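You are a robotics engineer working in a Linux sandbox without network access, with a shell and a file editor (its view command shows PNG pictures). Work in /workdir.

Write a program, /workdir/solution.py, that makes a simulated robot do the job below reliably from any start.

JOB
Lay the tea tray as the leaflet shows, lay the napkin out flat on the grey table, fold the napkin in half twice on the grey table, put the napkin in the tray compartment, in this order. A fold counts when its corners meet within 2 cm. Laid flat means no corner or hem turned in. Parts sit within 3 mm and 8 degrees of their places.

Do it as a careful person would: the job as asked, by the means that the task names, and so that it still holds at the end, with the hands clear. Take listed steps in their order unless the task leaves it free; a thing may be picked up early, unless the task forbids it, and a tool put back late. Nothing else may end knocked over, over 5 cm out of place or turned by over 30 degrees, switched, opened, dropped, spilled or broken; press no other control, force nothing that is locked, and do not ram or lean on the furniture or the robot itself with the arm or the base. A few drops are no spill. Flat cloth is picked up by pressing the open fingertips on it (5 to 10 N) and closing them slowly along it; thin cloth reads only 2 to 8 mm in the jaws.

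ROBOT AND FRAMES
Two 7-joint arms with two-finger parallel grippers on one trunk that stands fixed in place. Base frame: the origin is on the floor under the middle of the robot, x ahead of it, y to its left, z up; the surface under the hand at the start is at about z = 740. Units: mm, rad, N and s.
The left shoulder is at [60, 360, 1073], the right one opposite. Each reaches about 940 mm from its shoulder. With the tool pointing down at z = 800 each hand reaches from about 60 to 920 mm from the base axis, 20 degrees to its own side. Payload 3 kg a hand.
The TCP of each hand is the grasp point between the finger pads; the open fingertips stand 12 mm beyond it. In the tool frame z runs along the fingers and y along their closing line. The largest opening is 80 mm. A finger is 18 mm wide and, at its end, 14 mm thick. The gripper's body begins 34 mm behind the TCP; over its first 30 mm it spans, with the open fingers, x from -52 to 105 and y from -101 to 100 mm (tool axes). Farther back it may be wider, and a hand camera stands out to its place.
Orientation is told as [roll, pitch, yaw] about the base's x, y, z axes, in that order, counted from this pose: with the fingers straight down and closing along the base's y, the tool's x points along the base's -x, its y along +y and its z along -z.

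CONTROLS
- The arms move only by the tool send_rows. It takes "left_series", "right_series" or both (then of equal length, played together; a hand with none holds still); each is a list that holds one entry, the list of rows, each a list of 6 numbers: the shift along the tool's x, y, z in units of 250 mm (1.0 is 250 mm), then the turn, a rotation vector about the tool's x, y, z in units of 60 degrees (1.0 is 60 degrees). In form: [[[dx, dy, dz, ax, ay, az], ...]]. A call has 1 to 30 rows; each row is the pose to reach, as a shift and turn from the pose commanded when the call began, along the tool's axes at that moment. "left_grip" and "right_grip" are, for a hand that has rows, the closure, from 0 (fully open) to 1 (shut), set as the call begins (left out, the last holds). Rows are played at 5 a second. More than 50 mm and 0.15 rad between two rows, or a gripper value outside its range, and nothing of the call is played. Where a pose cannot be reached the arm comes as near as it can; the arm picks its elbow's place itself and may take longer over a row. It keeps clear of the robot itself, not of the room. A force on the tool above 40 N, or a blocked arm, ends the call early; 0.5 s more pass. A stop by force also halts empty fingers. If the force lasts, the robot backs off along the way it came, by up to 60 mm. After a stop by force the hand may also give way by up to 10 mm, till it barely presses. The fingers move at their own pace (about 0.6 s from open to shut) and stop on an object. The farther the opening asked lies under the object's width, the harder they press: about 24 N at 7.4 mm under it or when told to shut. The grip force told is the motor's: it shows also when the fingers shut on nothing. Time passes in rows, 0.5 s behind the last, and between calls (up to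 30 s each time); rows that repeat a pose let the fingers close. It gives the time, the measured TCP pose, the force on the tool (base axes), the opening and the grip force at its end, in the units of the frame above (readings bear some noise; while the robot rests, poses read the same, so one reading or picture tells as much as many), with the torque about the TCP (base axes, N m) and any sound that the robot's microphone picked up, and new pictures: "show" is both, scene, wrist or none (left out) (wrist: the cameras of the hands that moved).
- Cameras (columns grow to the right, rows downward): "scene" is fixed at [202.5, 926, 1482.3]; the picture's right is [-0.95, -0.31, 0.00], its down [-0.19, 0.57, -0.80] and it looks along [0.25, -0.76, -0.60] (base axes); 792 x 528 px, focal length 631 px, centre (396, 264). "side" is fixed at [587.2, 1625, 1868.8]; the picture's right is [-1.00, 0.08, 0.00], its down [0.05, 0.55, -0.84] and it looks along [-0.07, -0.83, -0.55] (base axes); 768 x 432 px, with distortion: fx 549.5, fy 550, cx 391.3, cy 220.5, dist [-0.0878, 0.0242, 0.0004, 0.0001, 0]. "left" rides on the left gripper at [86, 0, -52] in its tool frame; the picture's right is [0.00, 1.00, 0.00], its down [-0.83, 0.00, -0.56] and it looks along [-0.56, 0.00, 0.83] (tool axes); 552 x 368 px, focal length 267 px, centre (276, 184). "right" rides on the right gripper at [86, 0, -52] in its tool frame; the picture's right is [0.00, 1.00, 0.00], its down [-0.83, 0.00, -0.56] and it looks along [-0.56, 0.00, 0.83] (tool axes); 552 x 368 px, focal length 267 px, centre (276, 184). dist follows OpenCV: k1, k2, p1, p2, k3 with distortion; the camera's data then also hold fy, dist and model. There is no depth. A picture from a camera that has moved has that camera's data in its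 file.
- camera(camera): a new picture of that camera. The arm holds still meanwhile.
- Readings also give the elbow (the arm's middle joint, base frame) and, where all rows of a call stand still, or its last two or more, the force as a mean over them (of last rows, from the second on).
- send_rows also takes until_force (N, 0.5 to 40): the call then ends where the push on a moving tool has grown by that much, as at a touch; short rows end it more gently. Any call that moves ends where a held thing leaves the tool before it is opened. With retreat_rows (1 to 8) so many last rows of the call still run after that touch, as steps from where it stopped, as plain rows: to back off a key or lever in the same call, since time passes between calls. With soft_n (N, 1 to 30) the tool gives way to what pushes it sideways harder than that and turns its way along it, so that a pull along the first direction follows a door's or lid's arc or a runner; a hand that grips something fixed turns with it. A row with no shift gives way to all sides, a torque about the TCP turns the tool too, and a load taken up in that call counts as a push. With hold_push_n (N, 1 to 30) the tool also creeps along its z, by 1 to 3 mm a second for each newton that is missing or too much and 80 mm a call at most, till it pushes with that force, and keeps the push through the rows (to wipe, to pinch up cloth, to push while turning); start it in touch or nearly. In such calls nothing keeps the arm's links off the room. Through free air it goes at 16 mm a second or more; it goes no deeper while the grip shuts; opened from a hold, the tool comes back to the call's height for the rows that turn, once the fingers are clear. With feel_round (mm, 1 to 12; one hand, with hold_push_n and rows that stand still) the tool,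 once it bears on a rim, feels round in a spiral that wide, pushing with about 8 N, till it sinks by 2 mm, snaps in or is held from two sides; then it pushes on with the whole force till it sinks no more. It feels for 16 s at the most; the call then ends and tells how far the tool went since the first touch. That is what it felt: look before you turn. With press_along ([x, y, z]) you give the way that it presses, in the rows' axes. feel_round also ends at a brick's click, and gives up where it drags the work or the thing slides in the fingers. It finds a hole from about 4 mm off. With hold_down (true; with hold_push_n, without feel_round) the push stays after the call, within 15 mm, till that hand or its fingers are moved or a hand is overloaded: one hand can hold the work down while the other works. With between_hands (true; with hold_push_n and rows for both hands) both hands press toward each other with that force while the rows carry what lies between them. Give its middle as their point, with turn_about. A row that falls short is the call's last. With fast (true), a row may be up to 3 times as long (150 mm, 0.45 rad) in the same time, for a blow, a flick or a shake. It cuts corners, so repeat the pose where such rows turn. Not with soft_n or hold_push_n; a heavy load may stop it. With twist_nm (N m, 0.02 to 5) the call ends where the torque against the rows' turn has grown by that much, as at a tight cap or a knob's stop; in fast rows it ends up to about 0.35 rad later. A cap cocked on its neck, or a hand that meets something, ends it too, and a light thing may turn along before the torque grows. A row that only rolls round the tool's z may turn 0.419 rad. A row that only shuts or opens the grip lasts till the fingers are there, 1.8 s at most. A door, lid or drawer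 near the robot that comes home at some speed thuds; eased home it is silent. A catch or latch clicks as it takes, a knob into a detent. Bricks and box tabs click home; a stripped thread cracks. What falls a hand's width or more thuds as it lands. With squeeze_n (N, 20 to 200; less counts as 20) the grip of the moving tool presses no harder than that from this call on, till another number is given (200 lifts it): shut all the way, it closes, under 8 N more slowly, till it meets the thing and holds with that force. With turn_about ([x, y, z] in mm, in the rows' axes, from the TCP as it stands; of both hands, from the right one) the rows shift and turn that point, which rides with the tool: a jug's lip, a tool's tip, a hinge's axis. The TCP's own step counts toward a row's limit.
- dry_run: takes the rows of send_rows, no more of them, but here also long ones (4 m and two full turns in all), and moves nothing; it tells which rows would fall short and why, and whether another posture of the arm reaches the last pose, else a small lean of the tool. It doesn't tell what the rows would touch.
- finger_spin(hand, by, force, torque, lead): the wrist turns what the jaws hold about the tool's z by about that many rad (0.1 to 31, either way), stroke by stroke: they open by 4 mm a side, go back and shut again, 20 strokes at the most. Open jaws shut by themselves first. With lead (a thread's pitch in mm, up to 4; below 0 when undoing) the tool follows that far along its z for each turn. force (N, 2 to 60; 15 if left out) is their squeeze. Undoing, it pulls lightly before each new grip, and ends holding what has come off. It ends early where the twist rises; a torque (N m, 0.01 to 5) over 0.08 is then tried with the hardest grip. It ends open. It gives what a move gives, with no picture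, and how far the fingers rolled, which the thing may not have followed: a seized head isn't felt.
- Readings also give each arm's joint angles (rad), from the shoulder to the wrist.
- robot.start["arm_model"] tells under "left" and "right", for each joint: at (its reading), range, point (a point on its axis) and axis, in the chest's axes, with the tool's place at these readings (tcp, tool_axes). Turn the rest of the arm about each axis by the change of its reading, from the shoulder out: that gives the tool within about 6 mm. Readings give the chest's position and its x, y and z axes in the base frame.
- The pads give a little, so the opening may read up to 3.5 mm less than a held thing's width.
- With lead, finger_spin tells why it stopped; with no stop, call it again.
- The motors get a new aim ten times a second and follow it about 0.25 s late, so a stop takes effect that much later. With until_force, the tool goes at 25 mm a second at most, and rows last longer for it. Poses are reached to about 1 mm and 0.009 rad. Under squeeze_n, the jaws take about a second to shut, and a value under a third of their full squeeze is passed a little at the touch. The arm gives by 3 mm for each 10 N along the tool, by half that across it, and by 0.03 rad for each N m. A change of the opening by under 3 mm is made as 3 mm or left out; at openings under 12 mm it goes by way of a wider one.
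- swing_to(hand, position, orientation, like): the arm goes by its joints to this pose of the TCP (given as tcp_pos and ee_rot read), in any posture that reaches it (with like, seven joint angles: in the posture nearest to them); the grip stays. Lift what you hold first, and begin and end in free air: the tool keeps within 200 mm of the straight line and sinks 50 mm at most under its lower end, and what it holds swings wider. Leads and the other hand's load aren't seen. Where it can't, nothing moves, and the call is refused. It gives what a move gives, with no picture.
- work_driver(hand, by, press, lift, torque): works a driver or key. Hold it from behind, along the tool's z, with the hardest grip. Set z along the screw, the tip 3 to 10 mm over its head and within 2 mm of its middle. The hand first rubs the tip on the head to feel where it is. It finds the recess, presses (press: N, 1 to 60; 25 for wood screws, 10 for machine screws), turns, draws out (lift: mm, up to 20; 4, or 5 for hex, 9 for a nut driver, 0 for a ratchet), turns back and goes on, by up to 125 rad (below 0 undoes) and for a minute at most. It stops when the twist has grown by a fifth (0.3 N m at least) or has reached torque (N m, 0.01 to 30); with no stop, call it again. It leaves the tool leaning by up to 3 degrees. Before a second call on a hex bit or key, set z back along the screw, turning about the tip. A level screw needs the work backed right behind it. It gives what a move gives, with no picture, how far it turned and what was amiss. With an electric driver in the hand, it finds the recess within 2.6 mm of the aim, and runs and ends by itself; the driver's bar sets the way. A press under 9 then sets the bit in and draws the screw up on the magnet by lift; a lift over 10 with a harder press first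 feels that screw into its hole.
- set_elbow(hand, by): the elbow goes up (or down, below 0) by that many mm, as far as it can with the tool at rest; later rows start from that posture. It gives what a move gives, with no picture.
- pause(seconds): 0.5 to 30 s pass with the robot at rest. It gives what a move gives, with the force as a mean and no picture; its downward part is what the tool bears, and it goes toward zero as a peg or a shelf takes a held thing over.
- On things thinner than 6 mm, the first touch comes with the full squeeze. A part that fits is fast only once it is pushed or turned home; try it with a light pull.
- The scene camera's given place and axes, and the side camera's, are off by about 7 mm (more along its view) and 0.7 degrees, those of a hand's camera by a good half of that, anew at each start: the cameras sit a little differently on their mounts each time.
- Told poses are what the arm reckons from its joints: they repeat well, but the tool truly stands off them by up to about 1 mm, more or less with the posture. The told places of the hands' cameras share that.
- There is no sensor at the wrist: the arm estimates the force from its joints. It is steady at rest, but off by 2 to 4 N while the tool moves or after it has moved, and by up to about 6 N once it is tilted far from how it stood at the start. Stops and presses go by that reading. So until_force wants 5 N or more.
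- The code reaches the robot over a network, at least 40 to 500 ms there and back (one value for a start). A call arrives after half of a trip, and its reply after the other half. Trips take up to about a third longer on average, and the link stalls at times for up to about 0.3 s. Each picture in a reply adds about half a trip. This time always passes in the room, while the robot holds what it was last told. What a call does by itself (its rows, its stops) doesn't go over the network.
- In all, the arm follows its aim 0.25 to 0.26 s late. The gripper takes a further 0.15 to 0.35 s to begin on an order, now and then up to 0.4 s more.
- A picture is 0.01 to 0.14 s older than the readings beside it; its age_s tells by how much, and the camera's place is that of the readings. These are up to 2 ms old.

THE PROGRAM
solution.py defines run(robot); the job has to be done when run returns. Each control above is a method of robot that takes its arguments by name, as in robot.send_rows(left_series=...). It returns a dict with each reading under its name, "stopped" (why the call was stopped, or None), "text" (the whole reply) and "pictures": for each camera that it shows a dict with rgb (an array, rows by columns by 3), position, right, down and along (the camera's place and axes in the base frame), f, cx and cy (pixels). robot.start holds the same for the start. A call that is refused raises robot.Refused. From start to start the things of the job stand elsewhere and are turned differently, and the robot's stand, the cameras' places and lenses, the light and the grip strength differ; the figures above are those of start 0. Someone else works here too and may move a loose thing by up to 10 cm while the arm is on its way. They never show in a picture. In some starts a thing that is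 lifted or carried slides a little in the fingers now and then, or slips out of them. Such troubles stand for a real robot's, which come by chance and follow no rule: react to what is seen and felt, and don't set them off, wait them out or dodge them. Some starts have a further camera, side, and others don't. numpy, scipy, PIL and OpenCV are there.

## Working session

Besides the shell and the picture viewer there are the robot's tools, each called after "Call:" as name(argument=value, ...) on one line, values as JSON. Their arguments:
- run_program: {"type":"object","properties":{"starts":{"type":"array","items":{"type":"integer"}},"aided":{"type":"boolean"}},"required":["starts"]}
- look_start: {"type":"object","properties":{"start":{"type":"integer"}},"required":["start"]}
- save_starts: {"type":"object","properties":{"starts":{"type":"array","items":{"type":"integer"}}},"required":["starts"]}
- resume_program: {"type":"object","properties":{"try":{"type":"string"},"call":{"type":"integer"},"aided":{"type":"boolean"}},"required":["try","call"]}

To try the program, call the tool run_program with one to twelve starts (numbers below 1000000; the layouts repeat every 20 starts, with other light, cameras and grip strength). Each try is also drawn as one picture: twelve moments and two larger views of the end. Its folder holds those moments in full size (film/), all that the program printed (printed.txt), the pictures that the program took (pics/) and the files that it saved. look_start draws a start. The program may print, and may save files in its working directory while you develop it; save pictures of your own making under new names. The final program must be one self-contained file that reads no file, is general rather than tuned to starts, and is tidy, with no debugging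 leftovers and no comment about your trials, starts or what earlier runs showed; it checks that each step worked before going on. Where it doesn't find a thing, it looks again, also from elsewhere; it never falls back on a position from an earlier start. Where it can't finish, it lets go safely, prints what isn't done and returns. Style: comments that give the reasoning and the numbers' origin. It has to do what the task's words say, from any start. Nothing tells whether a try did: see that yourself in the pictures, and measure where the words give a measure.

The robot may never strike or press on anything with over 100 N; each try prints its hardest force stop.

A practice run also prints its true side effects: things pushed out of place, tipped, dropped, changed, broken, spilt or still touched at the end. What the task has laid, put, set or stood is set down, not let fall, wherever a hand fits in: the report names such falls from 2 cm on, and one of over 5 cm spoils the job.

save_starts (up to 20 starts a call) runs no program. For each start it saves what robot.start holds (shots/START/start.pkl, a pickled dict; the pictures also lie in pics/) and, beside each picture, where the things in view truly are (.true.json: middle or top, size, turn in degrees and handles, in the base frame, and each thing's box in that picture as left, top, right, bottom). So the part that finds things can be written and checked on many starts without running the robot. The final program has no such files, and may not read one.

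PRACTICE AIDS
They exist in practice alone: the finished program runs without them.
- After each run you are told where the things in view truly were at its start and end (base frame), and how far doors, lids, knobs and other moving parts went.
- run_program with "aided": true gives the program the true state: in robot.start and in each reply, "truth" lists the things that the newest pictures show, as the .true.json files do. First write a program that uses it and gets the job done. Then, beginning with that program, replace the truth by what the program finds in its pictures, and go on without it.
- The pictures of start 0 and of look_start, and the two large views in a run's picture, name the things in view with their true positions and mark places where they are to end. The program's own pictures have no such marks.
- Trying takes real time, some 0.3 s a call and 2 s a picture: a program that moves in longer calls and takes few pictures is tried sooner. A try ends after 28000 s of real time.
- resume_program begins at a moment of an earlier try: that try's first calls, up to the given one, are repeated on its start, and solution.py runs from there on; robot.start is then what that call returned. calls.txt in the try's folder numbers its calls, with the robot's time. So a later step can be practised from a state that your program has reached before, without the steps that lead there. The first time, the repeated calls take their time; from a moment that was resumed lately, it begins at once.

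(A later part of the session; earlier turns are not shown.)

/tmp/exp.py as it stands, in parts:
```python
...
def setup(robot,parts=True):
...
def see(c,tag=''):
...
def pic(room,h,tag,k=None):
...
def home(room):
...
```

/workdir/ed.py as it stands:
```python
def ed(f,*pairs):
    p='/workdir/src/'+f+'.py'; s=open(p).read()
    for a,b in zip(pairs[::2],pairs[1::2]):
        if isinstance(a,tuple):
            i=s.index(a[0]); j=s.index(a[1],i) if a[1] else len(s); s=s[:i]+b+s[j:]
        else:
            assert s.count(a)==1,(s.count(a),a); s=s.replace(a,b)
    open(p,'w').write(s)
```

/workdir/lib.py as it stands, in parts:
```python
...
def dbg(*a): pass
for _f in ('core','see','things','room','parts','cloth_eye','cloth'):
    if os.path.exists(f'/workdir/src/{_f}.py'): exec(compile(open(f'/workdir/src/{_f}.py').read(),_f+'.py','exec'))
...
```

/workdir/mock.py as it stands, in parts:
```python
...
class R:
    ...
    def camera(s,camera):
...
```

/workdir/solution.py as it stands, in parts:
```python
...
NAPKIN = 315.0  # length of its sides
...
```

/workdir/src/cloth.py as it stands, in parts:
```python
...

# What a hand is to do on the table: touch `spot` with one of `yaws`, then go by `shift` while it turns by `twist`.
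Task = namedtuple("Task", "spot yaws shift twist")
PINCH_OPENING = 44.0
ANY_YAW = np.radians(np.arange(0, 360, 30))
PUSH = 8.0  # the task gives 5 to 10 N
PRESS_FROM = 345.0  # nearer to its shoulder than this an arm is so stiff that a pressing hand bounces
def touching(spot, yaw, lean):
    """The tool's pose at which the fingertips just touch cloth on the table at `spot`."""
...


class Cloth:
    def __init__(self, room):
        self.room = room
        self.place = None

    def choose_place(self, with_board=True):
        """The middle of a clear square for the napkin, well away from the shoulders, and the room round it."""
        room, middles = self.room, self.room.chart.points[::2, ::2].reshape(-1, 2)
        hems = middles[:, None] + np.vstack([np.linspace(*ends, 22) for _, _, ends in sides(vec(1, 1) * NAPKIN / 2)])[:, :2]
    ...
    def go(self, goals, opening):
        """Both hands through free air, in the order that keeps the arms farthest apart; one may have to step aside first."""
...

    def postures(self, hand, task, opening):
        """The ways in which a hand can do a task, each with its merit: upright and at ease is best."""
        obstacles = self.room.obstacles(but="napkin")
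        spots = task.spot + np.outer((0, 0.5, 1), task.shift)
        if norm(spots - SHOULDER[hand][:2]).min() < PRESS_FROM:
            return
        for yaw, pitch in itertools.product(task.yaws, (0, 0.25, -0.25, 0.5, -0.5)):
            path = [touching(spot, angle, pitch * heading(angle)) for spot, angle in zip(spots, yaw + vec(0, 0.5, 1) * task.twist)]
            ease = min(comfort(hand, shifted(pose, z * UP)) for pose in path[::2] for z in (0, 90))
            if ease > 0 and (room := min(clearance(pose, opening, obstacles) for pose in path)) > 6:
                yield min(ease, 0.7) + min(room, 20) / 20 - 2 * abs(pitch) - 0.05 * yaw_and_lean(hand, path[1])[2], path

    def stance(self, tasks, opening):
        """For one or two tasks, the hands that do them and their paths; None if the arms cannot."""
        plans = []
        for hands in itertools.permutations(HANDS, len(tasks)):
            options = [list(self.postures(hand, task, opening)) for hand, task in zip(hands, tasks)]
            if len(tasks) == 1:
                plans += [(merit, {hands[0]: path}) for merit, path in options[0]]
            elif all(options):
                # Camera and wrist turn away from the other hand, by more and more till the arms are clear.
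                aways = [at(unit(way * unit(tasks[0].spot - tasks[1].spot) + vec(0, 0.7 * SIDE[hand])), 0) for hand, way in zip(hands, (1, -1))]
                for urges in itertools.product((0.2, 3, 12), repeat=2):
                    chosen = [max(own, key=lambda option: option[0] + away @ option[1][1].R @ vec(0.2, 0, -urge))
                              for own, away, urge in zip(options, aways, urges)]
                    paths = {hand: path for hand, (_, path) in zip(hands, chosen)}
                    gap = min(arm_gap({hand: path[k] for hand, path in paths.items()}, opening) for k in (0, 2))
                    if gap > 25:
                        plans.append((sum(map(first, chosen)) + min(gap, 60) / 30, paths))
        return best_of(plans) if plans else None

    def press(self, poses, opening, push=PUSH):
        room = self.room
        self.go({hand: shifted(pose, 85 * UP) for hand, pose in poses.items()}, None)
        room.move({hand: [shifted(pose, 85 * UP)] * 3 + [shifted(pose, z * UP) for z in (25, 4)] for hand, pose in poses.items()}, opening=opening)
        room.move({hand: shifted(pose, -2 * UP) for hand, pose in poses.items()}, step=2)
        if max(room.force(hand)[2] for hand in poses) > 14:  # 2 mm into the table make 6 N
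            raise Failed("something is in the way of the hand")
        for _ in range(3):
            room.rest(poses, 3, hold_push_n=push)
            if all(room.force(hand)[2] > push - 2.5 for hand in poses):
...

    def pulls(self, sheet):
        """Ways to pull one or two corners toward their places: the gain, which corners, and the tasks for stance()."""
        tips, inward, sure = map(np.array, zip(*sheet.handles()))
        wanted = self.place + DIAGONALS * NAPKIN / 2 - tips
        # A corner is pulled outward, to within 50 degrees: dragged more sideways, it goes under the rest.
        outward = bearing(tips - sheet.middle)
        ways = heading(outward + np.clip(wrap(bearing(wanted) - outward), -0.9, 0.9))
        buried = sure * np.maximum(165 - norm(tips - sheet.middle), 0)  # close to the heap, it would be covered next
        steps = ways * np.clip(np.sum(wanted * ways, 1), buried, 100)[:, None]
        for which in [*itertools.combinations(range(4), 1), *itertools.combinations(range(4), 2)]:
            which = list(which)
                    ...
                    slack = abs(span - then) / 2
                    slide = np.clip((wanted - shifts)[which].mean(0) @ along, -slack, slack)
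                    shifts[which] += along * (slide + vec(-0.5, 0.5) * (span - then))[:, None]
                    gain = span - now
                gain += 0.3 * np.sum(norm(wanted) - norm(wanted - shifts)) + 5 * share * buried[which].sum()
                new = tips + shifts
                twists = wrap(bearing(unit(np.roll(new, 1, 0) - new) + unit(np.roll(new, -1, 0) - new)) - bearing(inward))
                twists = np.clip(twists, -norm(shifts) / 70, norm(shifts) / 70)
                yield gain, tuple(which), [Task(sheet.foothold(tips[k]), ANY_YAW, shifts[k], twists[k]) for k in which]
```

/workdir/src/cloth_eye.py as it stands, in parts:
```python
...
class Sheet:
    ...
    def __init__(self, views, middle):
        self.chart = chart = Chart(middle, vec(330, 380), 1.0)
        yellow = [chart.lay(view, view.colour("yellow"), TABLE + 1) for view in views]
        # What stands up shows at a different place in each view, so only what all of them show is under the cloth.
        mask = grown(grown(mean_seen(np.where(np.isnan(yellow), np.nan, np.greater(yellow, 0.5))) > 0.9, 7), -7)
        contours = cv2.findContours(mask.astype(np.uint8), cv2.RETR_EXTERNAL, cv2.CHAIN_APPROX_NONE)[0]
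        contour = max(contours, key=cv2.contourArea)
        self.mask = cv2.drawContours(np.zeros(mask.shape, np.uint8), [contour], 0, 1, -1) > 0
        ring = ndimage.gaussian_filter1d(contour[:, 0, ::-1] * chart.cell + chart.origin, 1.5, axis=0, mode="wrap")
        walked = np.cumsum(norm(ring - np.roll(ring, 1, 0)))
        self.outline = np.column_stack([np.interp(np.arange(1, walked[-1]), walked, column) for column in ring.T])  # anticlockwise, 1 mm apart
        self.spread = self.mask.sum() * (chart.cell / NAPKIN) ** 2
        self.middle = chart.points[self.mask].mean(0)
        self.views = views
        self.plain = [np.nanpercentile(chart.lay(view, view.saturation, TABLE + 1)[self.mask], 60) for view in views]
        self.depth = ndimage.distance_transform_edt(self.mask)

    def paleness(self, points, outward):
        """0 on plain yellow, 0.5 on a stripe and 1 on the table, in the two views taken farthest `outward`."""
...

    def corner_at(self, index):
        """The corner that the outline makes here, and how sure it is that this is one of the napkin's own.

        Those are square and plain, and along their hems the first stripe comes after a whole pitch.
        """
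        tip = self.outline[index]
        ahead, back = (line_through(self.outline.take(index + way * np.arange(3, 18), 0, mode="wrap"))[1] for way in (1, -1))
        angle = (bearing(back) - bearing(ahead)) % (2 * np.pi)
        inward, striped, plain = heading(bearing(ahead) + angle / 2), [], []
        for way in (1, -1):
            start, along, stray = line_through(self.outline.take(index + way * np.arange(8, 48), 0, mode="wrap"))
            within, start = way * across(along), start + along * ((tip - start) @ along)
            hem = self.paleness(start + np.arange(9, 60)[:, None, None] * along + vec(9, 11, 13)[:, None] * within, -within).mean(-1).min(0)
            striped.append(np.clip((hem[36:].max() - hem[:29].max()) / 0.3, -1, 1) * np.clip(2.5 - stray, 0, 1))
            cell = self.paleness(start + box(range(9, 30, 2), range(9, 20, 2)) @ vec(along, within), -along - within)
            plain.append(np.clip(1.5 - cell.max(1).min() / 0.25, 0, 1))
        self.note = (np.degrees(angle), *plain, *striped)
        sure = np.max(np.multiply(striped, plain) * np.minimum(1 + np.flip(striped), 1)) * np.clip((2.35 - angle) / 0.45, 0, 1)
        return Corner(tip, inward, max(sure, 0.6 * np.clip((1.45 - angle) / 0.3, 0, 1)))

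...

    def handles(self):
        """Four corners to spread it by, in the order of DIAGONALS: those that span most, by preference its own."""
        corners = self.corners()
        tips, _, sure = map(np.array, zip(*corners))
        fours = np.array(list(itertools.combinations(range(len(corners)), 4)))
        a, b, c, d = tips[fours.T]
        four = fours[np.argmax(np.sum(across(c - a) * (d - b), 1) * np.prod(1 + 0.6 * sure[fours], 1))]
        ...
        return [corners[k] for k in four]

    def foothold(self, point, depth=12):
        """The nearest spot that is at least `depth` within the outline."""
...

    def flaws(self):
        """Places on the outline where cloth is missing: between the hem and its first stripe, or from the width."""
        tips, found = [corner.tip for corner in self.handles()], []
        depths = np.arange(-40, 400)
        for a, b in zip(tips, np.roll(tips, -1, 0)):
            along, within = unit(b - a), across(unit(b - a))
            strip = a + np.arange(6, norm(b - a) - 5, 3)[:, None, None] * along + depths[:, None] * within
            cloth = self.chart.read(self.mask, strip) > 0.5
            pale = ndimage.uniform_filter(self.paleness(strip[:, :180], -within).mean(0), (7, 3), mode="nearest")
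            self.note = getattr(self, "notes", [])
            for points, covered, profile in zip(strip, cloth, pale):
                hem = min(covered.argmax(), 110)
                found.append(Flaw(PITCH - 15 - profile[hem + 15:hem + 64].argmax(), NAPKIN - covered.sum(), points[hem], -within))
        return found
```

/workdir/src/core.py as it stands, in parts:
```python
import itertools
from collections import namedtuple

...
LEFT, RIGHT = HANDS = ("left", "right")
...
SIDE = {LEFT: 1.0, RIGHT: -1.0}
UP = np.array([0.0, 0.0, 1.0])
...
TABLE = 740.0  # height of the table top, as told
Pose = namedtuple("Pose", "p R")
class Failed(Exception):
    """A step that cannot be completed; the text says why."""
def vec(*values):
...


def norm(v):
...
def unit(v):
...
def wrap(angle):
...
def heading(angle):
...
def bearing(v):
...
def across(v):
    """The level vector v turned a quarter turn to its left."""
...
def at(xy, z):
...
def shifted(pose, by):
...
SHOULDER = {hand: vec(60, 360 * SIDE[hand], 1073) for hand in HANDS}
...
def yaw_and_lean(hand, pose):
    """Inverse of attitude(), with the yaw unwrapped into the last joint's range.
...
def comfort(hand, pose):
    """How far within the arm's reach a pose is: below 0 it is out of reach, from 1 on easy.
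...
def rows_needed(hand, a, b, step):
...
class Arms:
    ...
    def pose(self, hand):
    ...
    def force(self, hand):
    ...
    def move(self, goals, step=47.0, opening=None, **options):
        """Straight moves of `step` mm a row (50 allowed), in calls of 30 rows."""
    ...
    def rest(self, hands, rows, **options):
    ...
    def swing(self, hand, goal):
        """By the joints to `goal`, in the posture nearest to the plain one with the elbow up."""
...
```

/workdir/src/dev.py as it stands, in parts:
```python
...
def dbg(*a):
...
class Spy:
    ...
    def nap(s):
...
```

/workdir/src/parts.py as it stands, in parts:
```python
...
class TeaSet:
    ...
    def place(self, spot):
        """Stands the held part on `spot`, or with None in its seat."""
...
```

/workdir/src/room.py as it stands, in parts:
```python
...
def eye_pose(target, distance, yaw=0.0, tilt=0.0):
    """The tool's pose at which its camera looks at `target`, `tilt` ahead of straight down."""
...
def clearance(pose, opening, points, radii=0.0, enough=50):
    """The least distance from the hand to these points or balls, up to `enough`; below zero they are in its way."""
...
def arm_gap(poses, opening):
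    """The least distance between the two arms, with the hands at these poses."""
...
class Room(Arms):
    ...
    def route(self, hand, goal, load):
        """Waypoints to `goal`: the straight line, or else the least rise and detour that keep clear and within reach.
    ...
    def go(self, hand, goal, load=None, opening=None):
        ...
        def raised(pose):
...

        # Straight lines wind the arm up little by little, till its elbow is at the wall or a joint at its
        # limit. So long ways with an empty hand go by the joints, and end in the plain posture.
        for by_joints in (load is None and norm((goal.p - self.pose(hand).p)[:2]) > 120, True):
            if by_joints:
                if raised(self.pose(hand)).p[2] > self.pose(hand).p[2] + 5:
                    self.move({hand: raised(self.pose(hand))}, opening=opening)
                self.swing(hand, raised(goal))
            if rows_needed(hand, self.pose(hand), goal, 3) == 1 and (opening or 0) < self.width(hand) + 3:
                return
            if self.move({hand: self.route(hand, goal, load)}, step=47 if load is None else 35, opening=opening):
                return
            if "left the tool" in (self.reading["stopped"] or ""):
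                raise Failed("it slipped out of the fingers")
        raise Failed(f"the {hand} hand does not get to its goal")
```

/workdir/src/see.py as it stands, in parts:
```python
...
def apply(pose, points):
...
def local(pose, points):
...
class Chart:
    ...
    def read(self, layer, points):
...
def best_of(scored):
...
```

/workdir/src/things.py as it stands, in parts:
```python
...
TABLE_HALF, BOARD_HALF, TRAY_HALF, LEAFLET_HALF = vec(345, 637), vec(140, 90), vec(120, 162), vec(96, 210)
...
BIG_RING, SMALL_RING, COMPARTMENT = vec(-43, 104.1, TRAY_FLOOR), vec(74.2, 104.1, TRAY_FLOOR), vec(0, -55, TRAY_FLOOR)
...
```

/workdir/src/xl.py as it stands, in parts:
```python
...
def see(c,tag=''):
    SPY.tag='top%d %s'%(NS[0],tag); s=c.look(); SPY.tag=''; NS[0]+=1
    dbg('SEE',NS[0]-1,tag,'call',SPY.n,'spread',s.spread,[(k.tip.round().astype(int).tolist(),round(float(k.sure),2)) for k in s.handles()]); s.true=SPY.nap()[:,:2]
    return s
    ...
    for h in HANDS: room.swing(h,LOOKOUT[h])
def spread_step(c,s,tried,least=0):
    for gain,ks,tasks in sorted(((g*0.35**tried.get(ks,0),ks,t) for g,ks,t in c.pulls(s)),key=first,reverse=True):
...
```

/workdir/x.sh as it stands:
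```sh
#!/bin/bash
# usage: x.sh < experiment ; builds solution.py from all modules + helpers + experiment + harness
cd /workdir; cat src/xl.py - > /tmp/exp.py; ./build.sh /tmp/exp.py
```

```bash
cd /workdir; python3 - <<'E'
from ed import ed
ed('cloth_eye',('    def flaws(self',None),'''    def flaws(self):
        """Places on the outline where cloth is missing: between the hem and its first stripe, or from the width."""
        tips, depths = [corner.tip for corner in self.handles], np.arange(-40, 400)
        for a, b in zip(tips, np.roll(tips, -1, 0)):
            along, within, steps = unit(b - a), across(unit(b - a)), np.arange(4, max(norm(b - a) - 3, 5), 3)
            strip = a + steps[:, None, None] * along + depths[:, None] * within
            cloth = self.chart.read(self.mask, strip) > 0.5
            pale = ndimage.uniform_filter(self.paleness(strip[:, :180], -within).mean(0), (7, 3), mode="nearest")
            edges = np.minimum(cloth.argmax(1), 110)
            hems = PITCH - 15 - vec(*(profile[edge + 15:edge + 64].argmax() for profile, edge in zip(pale, edges)))
            hems -= np.clip(np.percentile(hems, 30), -3, 3)  # the pattern is 2.5 mm off the napkin's middle
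            widths = (NAPKIN - cloth.sum(1)) * (np.minimum(steps, steps[::-1]) > 25)
            yield from (Flaw(hem, width, points[edge], -within)
                        for hem, width, points, edge in zip(hems, widths, strip, edges) if hem > 7 or width > 9)
''','    def handles(self):','    def find_handles(self):','        self.depth = ndimage.distance_transform_edt(self.mask)\n','        self.depth = ndimage.distance_transform_edt(self.mask)\n        self.handles = self.find_handles()\n',
'        self.note = (np.degrees(angle), *plain, *striped)\n','')
s=open('src/cloth.py').read()
head=s[:s.index('    def postures')]; pulls=s[s.index('    def pulls'):]
head=head.replace('''then go by `shift` while it turns by `twist`.
Task = namedtuple("Task", "spot yaws shift twist")''','''then go through `offsets` while it turns by `twist`.
Task = namedtuple("Task", "spot yaws offsets twist")''').replace('''class Cloth:''','''def stroke(spot, shift, yaws=ANY_YAW, twist=0.0, height=0.0):
    return Task(spot, yaws, at(np.linspace(0 * shift, shift, 4), height), twist)


def facing(way):
    """The two yaws at which the fingers close across `way`."""
    return bearing(way) + vec(0, np.pi)


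class Cloth:''')
pulls=pulls.replace('sheet.handles()','sheet.handles').replace("yield gain, tuple(which), [Task(sheet.foothold(tips[k]), ANY_YAW, shifts[k], twists[k]) for k in which]","yield gain, self.drag, tuple(which), [stroke(sheet.foothold(tips[k]), shifts[k], twist=twists[k]) for k in which], 0").replace("the gain, which corners, and the tasks for stance().","see spread().")
open('src/cloth.py','w').write(head+'''    def postures(self, hand, task, opening):
        """The ways in which a hand can do a task, each with its merit: upright and at ease is best."""
        obstacles = self.room.obstacles(but="napkin")
        if any(norm(task.spot + offset[:2] - SHOULDER[hand][:2]) < PRESS_FROM for offset in task.offsets if offset[2] == 0):
            return
        for yaw, pitch in itertools.product(task.yaws, (0, 0.25, -0.25, 0.5, -0.5)):
            path = [shifted(touching(task.spot, angle, pitch * heading(angle)), offset)
                    for offset, angle in zip(task.offsets, np.linspace(yaw, yaw + task.twist, len(task.offsets)))]
            ease = min(comfort(hand, pose) for pose in path + [shifted(path[k], 90 * UP) for k in (0, -1)])
            if ease > 0 and (room := min(clearance(pose, opening, obstacles) for pose in path)) > 6:
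                yield min(ease, 0.7) + min(room, 20) / 20 - 2 * abs(pitch) - 0.05 * yaw_and_lean(hand, path[1])[2], path

    def stance(self, tasks, opening):
        """For one or two tasks, the hands that do them and their paths; None if the arms cannot."""
        plans = []
        for hands in itertools.permutations(HANDS, len(tasks)):
            options = [list(self.postures(hand, task, opening)) for hand, task in zip(hands, tasks)]
            if len(tasks) == 1:
                plans += [(merit, {hands[0]: path}) for merit, path in options[0]]
            elif all(options):
                # Camera and wrist turn away from the other hand, by more and more till the arms are clear.
                aways = [at(unit(way * unit(tasks[0].spot - tasks[1].spot) + vec(0, 0.7 * SIDE[hand])), 0) for hand, way in zip(hands, (1, -1))]
                for urges in itertools.product((0.2, 3, 12), repeat=2):
                    chosen = [max(own, key=lambda option: option[0] + away @ option[1][1].R @ vec(0.2, 0, -urge))
                              for own, away, urge in zip(options, aways, urges)]
                    paths = {hand: path for hand, (_, path) in zip(hands, chosen)}
                    gap = min(arm_gap(dict(zip(hands, poses)), opening) for poses in zip(*paths.values()))
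                    if gap > 25:
                        plans.append((sum(map(first, chosen)) + min(gap, 60) / 30, paths))
        return best_of(plans) if plans else None

    def approach(self, paths, opening):
        """To 4 mm above the start of the paths; the fingers get a second to set themselves."""
        self.go({hand: shifted(path[0], 85 * UP) for hand, path in paths.items()}, None)
        if not self.room.move({hand: [shifted(path[0], z * UP) for z in (85, 85, 85, 25, 4)] for hand, path in paths.items()}, opening=opening):
            raise Failed("the hands do not get down to the napkin")

    def press(self, paths, opening, push):
        room = self.room
        self.approach(paths, opening)
        room.move({hand: shifted(path[0], -2 * UP) for hand, path in paths.items()}, step=2)
        if max(room.force(hand)[2] for hand in paths) > 25:  # 2 mm into the table make 6 N
            raise Failed("something is in the way of the hand")
        for _ in range(3):
            room.rest(paths, 3, hold_push_n=push)
            if all(room.force(hand)[2] > push - 2.5 for hand in paths):
                break

    def pinch(self, paths, opening):
        self.press(paths, opening, PUSH)
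        self.room.rest(paths, 2, opening=0, hold_push_n=PUSH)

    def rise(self, hands):
        room = self.room
        room.move({hand: [shifted(room.pose(hand), z * UP) for z in (1, 2, 3, 4, 6, 15, 45, 90)] for hand in hands})

    # ------------------------------------------------------------ laying it flat

    def slide(self, goals, step):
        """Slides the cloth under the fingertips, which grip it far better than the table does."""
        room = self.room
        room.move({hand: Pose(at(goal.p, room.pose(hand).p[2]), goal.R) for hand, goal in goals.items()}, step, hold_push_n=6)

    def drag(self, paths, opening):
        self.press(paths, opening, 6)
        self.slide({hand: path[-1] for hand, path in paths.items()}, 12)

    def scrape(self, paths, opening):
        """Over the table's edge, where a flap drops from under the cloth, and part of the way back, which opens it."""
        self.drag(paths, opening)
        self.room.rest(paths, 4, hold_push_n=6)
        dbg(pic(self.room, next(iter(paths)), 'over', 1))
        self.slide({hand: shifted(path[-1], vec(40, 0, 0)) for hand, path in paths.items()}, 6)

    def skim(self, paths, opening):
        """Strokes outward just above the cloth, which catches only what stands up from it."""
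        self.approach(paths, opening)
        self.room.move({hand: [path[0], path[0], path[-1]] for hand, path in paths.items()}, step=6)

    def tweak(self, paths, opening):
        """Pinches up a ridge across a fold, which makes a small flap spring out, and spreads the ridge again."""
        self.pinch(paths, opening)
        self.room.move({hand: [shifted(path[0], z * UP) for z in (25, 25, 4, 1, -1)] for hand, path in paths.items()}, step=10)
        self.room.rest(paths, 3, opening=opening)

'''+pulls+'''
    def remedies(self, sheet, flaws):
        """Ways to mend the worst flaw of each corner and side: see spread().

        Pictures hardly tell a pleat from a flap on top or one beneath, so the remedies for all three take turns.
        """
        table = self.room.table
        for part in range(8):
            own = [flaw for flaw in flaws if round(bearing(flaw.spot - sheet.middle) / (np.pi / 4)) % 8 == part]
            if not own:
                continue
            _, width, spot, outward = max(own, key=lambda flaw: flaw.width)
            if width > 5:
                ends = spot, spot - (NAPKIN - width) * outward
                yield 10 + width, self.drag, part % 4, [
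                    stroke(sheet.foothold(end), way * outward * min(width / 2 + 5, 25)) for end, way in zip(ends, (1, -1))], 0
            hem, _, spot, outward = max(own, key=first)
            if hem <= 7:
                continue
            yield 15 + hem / 2, self.skim, part, [stroke(sheet.foothold(spot - 40 * outward), 70 * outward, facing(outward), height=3)], 0
            way = unit(spot - sheet.middle)
            yield 8 + hem / 2, self.tweak, part, [stroke(sheet.foothold(spot, 28), 0 * way, facing(way))], PINCH_OPENING
            if way[0] < -0.55:
                grip = vec(spot[0] + 65, 0.3 * spot[1] + 0.7 * sheet.middle[1])
                to_edge = local(table, at(grip, TABLE))[0] + TABLE_HALF[0]
                yield 25 + hem / 2, self.scrape, part, [stroke(grip, vec(15 - to_edge, 0), facing(vec(1, 0)))], 80

    def spread(self):
        """Does the most promising thing, looks again, and so on till the napkin lies flat in its place.

        A choice is: its gain (about the mm of cloth it may win), its action, what it is aimed at, its tasks and the opening.
        """
        tried = Counter()
        for _ in range(18):
            sheet = see(self, self.last)
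            flaws = list(sheet.flaws())
            dbg("FLAWS", [(int(f.hem), int(f.width), *f.spot.astype(int).tolist()) for f in sorted(flaws, key=lambda f: -max(f[:2]))[:12:4]], len(flaws))
            astray = self.place - sheet.middle
            if not flaws and sheet.spread > 0.98 and abs(astray).max() < 20:
                return sheet
            choices = list(self.pulls(sheet)) + (list(self.remedies(sheet, flaws)) if sheet.spread > 0.8 else [])
            if sheet.spread > 0.8 and astray[0] > 60:
                grip = sheet.foothold(sheet.middle + vec(NAPKIN / 2, 0), 25)
                choices.append((3 * astray[0], self.drag, "back", [stroke(grip, astray, facing(vec(1, 0)))], 80))
            # What has not helped yields to the other choices for a while.
            for gain, action, aim, tasks, opening in sorted(choices, key=lambda choice: -choice[0] * 0.35 ** tried[choice[1:3]]):
                if paths := self.stance(tasks, opening):
                    break
                dbg("  nostance", action.__name__, aim, gain)
            else:
                break
            dbg("DO", action.__name__, aim, gain, list(paths), [(t.spot.round().tolist(), t.offsets[-1, :2].round().tolist()) for t in tasks], setattr(self, 'last', action.__name__[:3] + str(aim).replace(', ', '')))
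            tried = Counter({key: count * (0.6 if key[0] == self.drag else 0.85) for key, count in tried.items()})
            tried[action, aim] += 1
            try:
                action(paths, opening)
            except Failed as failure:
                dbg("FAILED", failure)
            self.rise(paths)
        raise Failed("the napkin does not lie flat")

    # ------------------------------------------------------------ folding

    def fold(self, sheet, side):
        """Lifts the cloth by the middles of the side after corner `side` and of the one opposite, and lays it down trailing."""
        room = self.room
        a, b, c, d = np.roll([corner.tip for corner in sheet.handles], -side, 0)
        spots = [sheet.foothold(middle, 13) for middle in ((a + b) / 2, (c + d) / 2)]
        line = unit(spots[1] - spots[0])
        lead = across(line)
        offsets = vec(*(at(ahead * lead, height) for ahead, height in ((0, 0), (0, 155), (-120, 155), (-50, 115), (78, 4))))
        paths = self.stance([Task(spot, facing(line), offsets, 0.0) for spot in spots], PINCH_OPENING)
        if not paths:
            raise Failed("the hands cannot get at the fold")
        self.pinch(paths, PINCH_OPENING)
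        for again in range(2):
            room.move({hand: path[1:] for hand, path in paths.items()}, step=20)
            dbg(pic(room, LEFT, 'laid'), SPY.nap()[0, 0])
        room.rest(paths, 2, opening=40)
        self.rise(paths)

    def stow(self, sheet):
        room = self.room
        a, b, c, d = (corner.tip for corner in sheet.handles)
        yaws = bearing(a + d - b - c) + np.arange(4) * np.pi / 2
        goal = apply(room.tray, COMPARTMENT) - at(sheet.middle, TABLE)
        offsets = vec(0 * UP, 170 * UP, at(goal, 170), at(goal, 60), goal) + 3 * UP
        twist = wrap(4 * (bearing(room.tray.R[:, 0]) - yaws[0])) / 4
        paths = self.stance([Task(sheet.middle, yaws, offsets, twist)], 80)
        self.pinch(paths, 80)
        room.move({hand: path[1:3] for hand, path in paths.items()}, step=25)
        dbg(pic(room, next(iter(paths)), 'carried'), SPY.nap()[0, 0], room.robot.camera(camera='scene') and '')
        room.move({hand: path[3:] for hand, path in paths.items()}, step=15)
        room.rest(paths, 3, hold_push_n=4)
        room.rest(paths, 3, opening=80)
        self.rise(paths)
''')
ed('cloth','        self.place = None\n',"        self.place = None\n        self.last = ''\n")
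ed('core','from collections import namedtuple','from collections import Counter, namedtuple')
ed('xl','s.handles()','s.handles',('def spread_step',None),'')
ed('room',('        # Straight lines wind',None),'''        # Straight lines wind the arm up little by little, till its elbow is at the wall or a joint at its
        # limit. So long ways with an empty hand go by the joints, and end in the plain posture.
        far = load is None and (norm((goal.p - self.pose(hand).p)[:2]) > 120 or norm(goal.p - self.pose(hand).p) > 170)
        for by_joints, outward in ((far, 0), (True, 0), (True, 120)):
            if by_joints:
                # Close under its shoulder the arm can jam at the ends of its wrist joints; outward it comes free.
                start = shifted(raised(self.pose(hand)), outward * unit(at(self.pose(hand).p - SHOULDER[hand], 0)))
                if norm(start.p - self.pose(hand).p) > 5:
                    self.move({hand: start}, opening=opening)
                self.swing(hand, raised(goal))
            if rows_needed(hand, self.pose(hand), goal, 3) == 1 and (opening or 0) < self.width(hand) + 3:
                return
            if self.move({hand: self.route(hand, goal, load)}, step=47 if load is None else 35, opening=opening):
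                return
            if "left the tool" in (self.reading["stopped"] or ""):
                raise Failed("it slipped out of the fingers")
        raise Failed(f"the {hand} hand does not get to its goal")
''')
ed('cloth','[shifted(path[k], 90 * UP) for k in (0, -1)]','[shifted(path[k], 137 * UP) for k in (0, -1)]')
E
cat > /tmp/e1.py <<'E'
def run(robot):
    room,c=setup(robot); home(room)
    s=c.spread()
    c.fold(s,1); s=see(c,'fold1'); c.fold(s,2); s=see(c,'fold2'); c.stow(s)
    room.go(RIGHT,eye_pose(apply(room.tray,COMPARTMENT),300)); pic(room,RIGHT,'stowed'); SPY.nap()
E
./x.sh < /tmp/e1.py
for s in 4 2; do python3 mock.py 032_$s; grep -E "DO|MID|nost|FAILED|FLAW" /tmp/m_start$s/out.txt | tail -n +9 | head -14| sed 's/np.float64//g'; done
```

```text
1790 solution.py
calls 144 time 20 ok
  nostance drag (1, 2) 169.2
  nostance drag (1, 2) 88.4
DO drag (0, 2) 139.2 ['left', 'right'] [([566.0, 247.0], [89.0, 30.0]), ([376.0, 4.0], [2.0, -32.0])] None
FLAWS [(0, 132, 667, 260), (1, 104, 668, 254), (1, 83, 668, 248)] 216
DO drag 1 142.0 ['left', 'right'] [([656.0, 261.0], [25.0, 1.0]), ([490.0, 241.0], [-25.0, -1.0])] None
FLAWS [(1, 20, 448, 258), (1, 20, 433, 256), (1, 20, 421, 255)] 85
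DO drag 3 30 ['left', 'right'] [([451.0, 247.0], [-1.0, 15.0]), ([477.0, -24.0], [1.0, -15.0])] None
FLAWS [] 0
ise Failed("the napkin does not lie flat")
Failed: the napkin does not lie flat

calls 247 time 28 Traceback (most recent call last):
  File "/workdir/solution.py", line 1778, in run
    try: _run(SPY)
         ~~~~^^^^^
  File "/workdir/solution.py", line 1730, in run
    s=c.spread()
  File "/workdir/solution.py", line 1660, in spread
    raise Failed("the napkin does not lie flat")
Failed: the napkin does not lie flat


DO drag 1 125.0 ['right', 'left'] [([412.0, -39.0], [0.0, -25.0]), ([421.0, 142.0], [-0.0, 25.0])] None
FLAWS [(40, 8, 398, 186), (25, 29, 418, 173), (23, 28, 417, 170)] 66
DO scrape 3 45.2 ['right'] [([464.0, 127.0], [-159.0, 0.0])] None
FLAWS [(0, 70, 384, -39), (-1, 32, 412, -75), (24, 12, 394, 194)] 182
DO drag 1 80 ['right', 'left'] [([396.0, -40.0], [-25.0, 2.0]), ([628.0, -50.0], [25.0, -2.0])] None
FLAWS [(38, 0, 402, 238), (32, 0, 397, 229), (15, 6, 386, 194)] 60
DO skim 3 34.2 ['right'] [([444.0, 233.0], [-70.0, 4.0])] None
FLAWS [(32, 0, 404, 238), (25, 0, 397, 227), (18, 4, 392, 215)] 26
DO tweak 3 24 ['left'] [([422.0, 215.0], [-0.0, 0.0])] None
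FLAWS [(-1, 105, 666, 254), (-2, 37, 653, 255), (18, 0, 385, 220)] 13
DO drag 1 115.0 ['left', 'right'] [([667.0, 244.0], [-4.0, 25.0]), ([690.0, 49.0], [4.0, -25.0])] None
FLAWS [(22, 0, 394, 238), (14, 0, 387, 226), (8, -4, 383, 214)] 10
DO scrape 3 36.2 ['right'] [([460.0, 134.0], [-155.0, 0.0])] None
FLAWS [(22, 0, 394, 238), (14, 0, 387, 226), (8, -4, 383, 214)] 10
```

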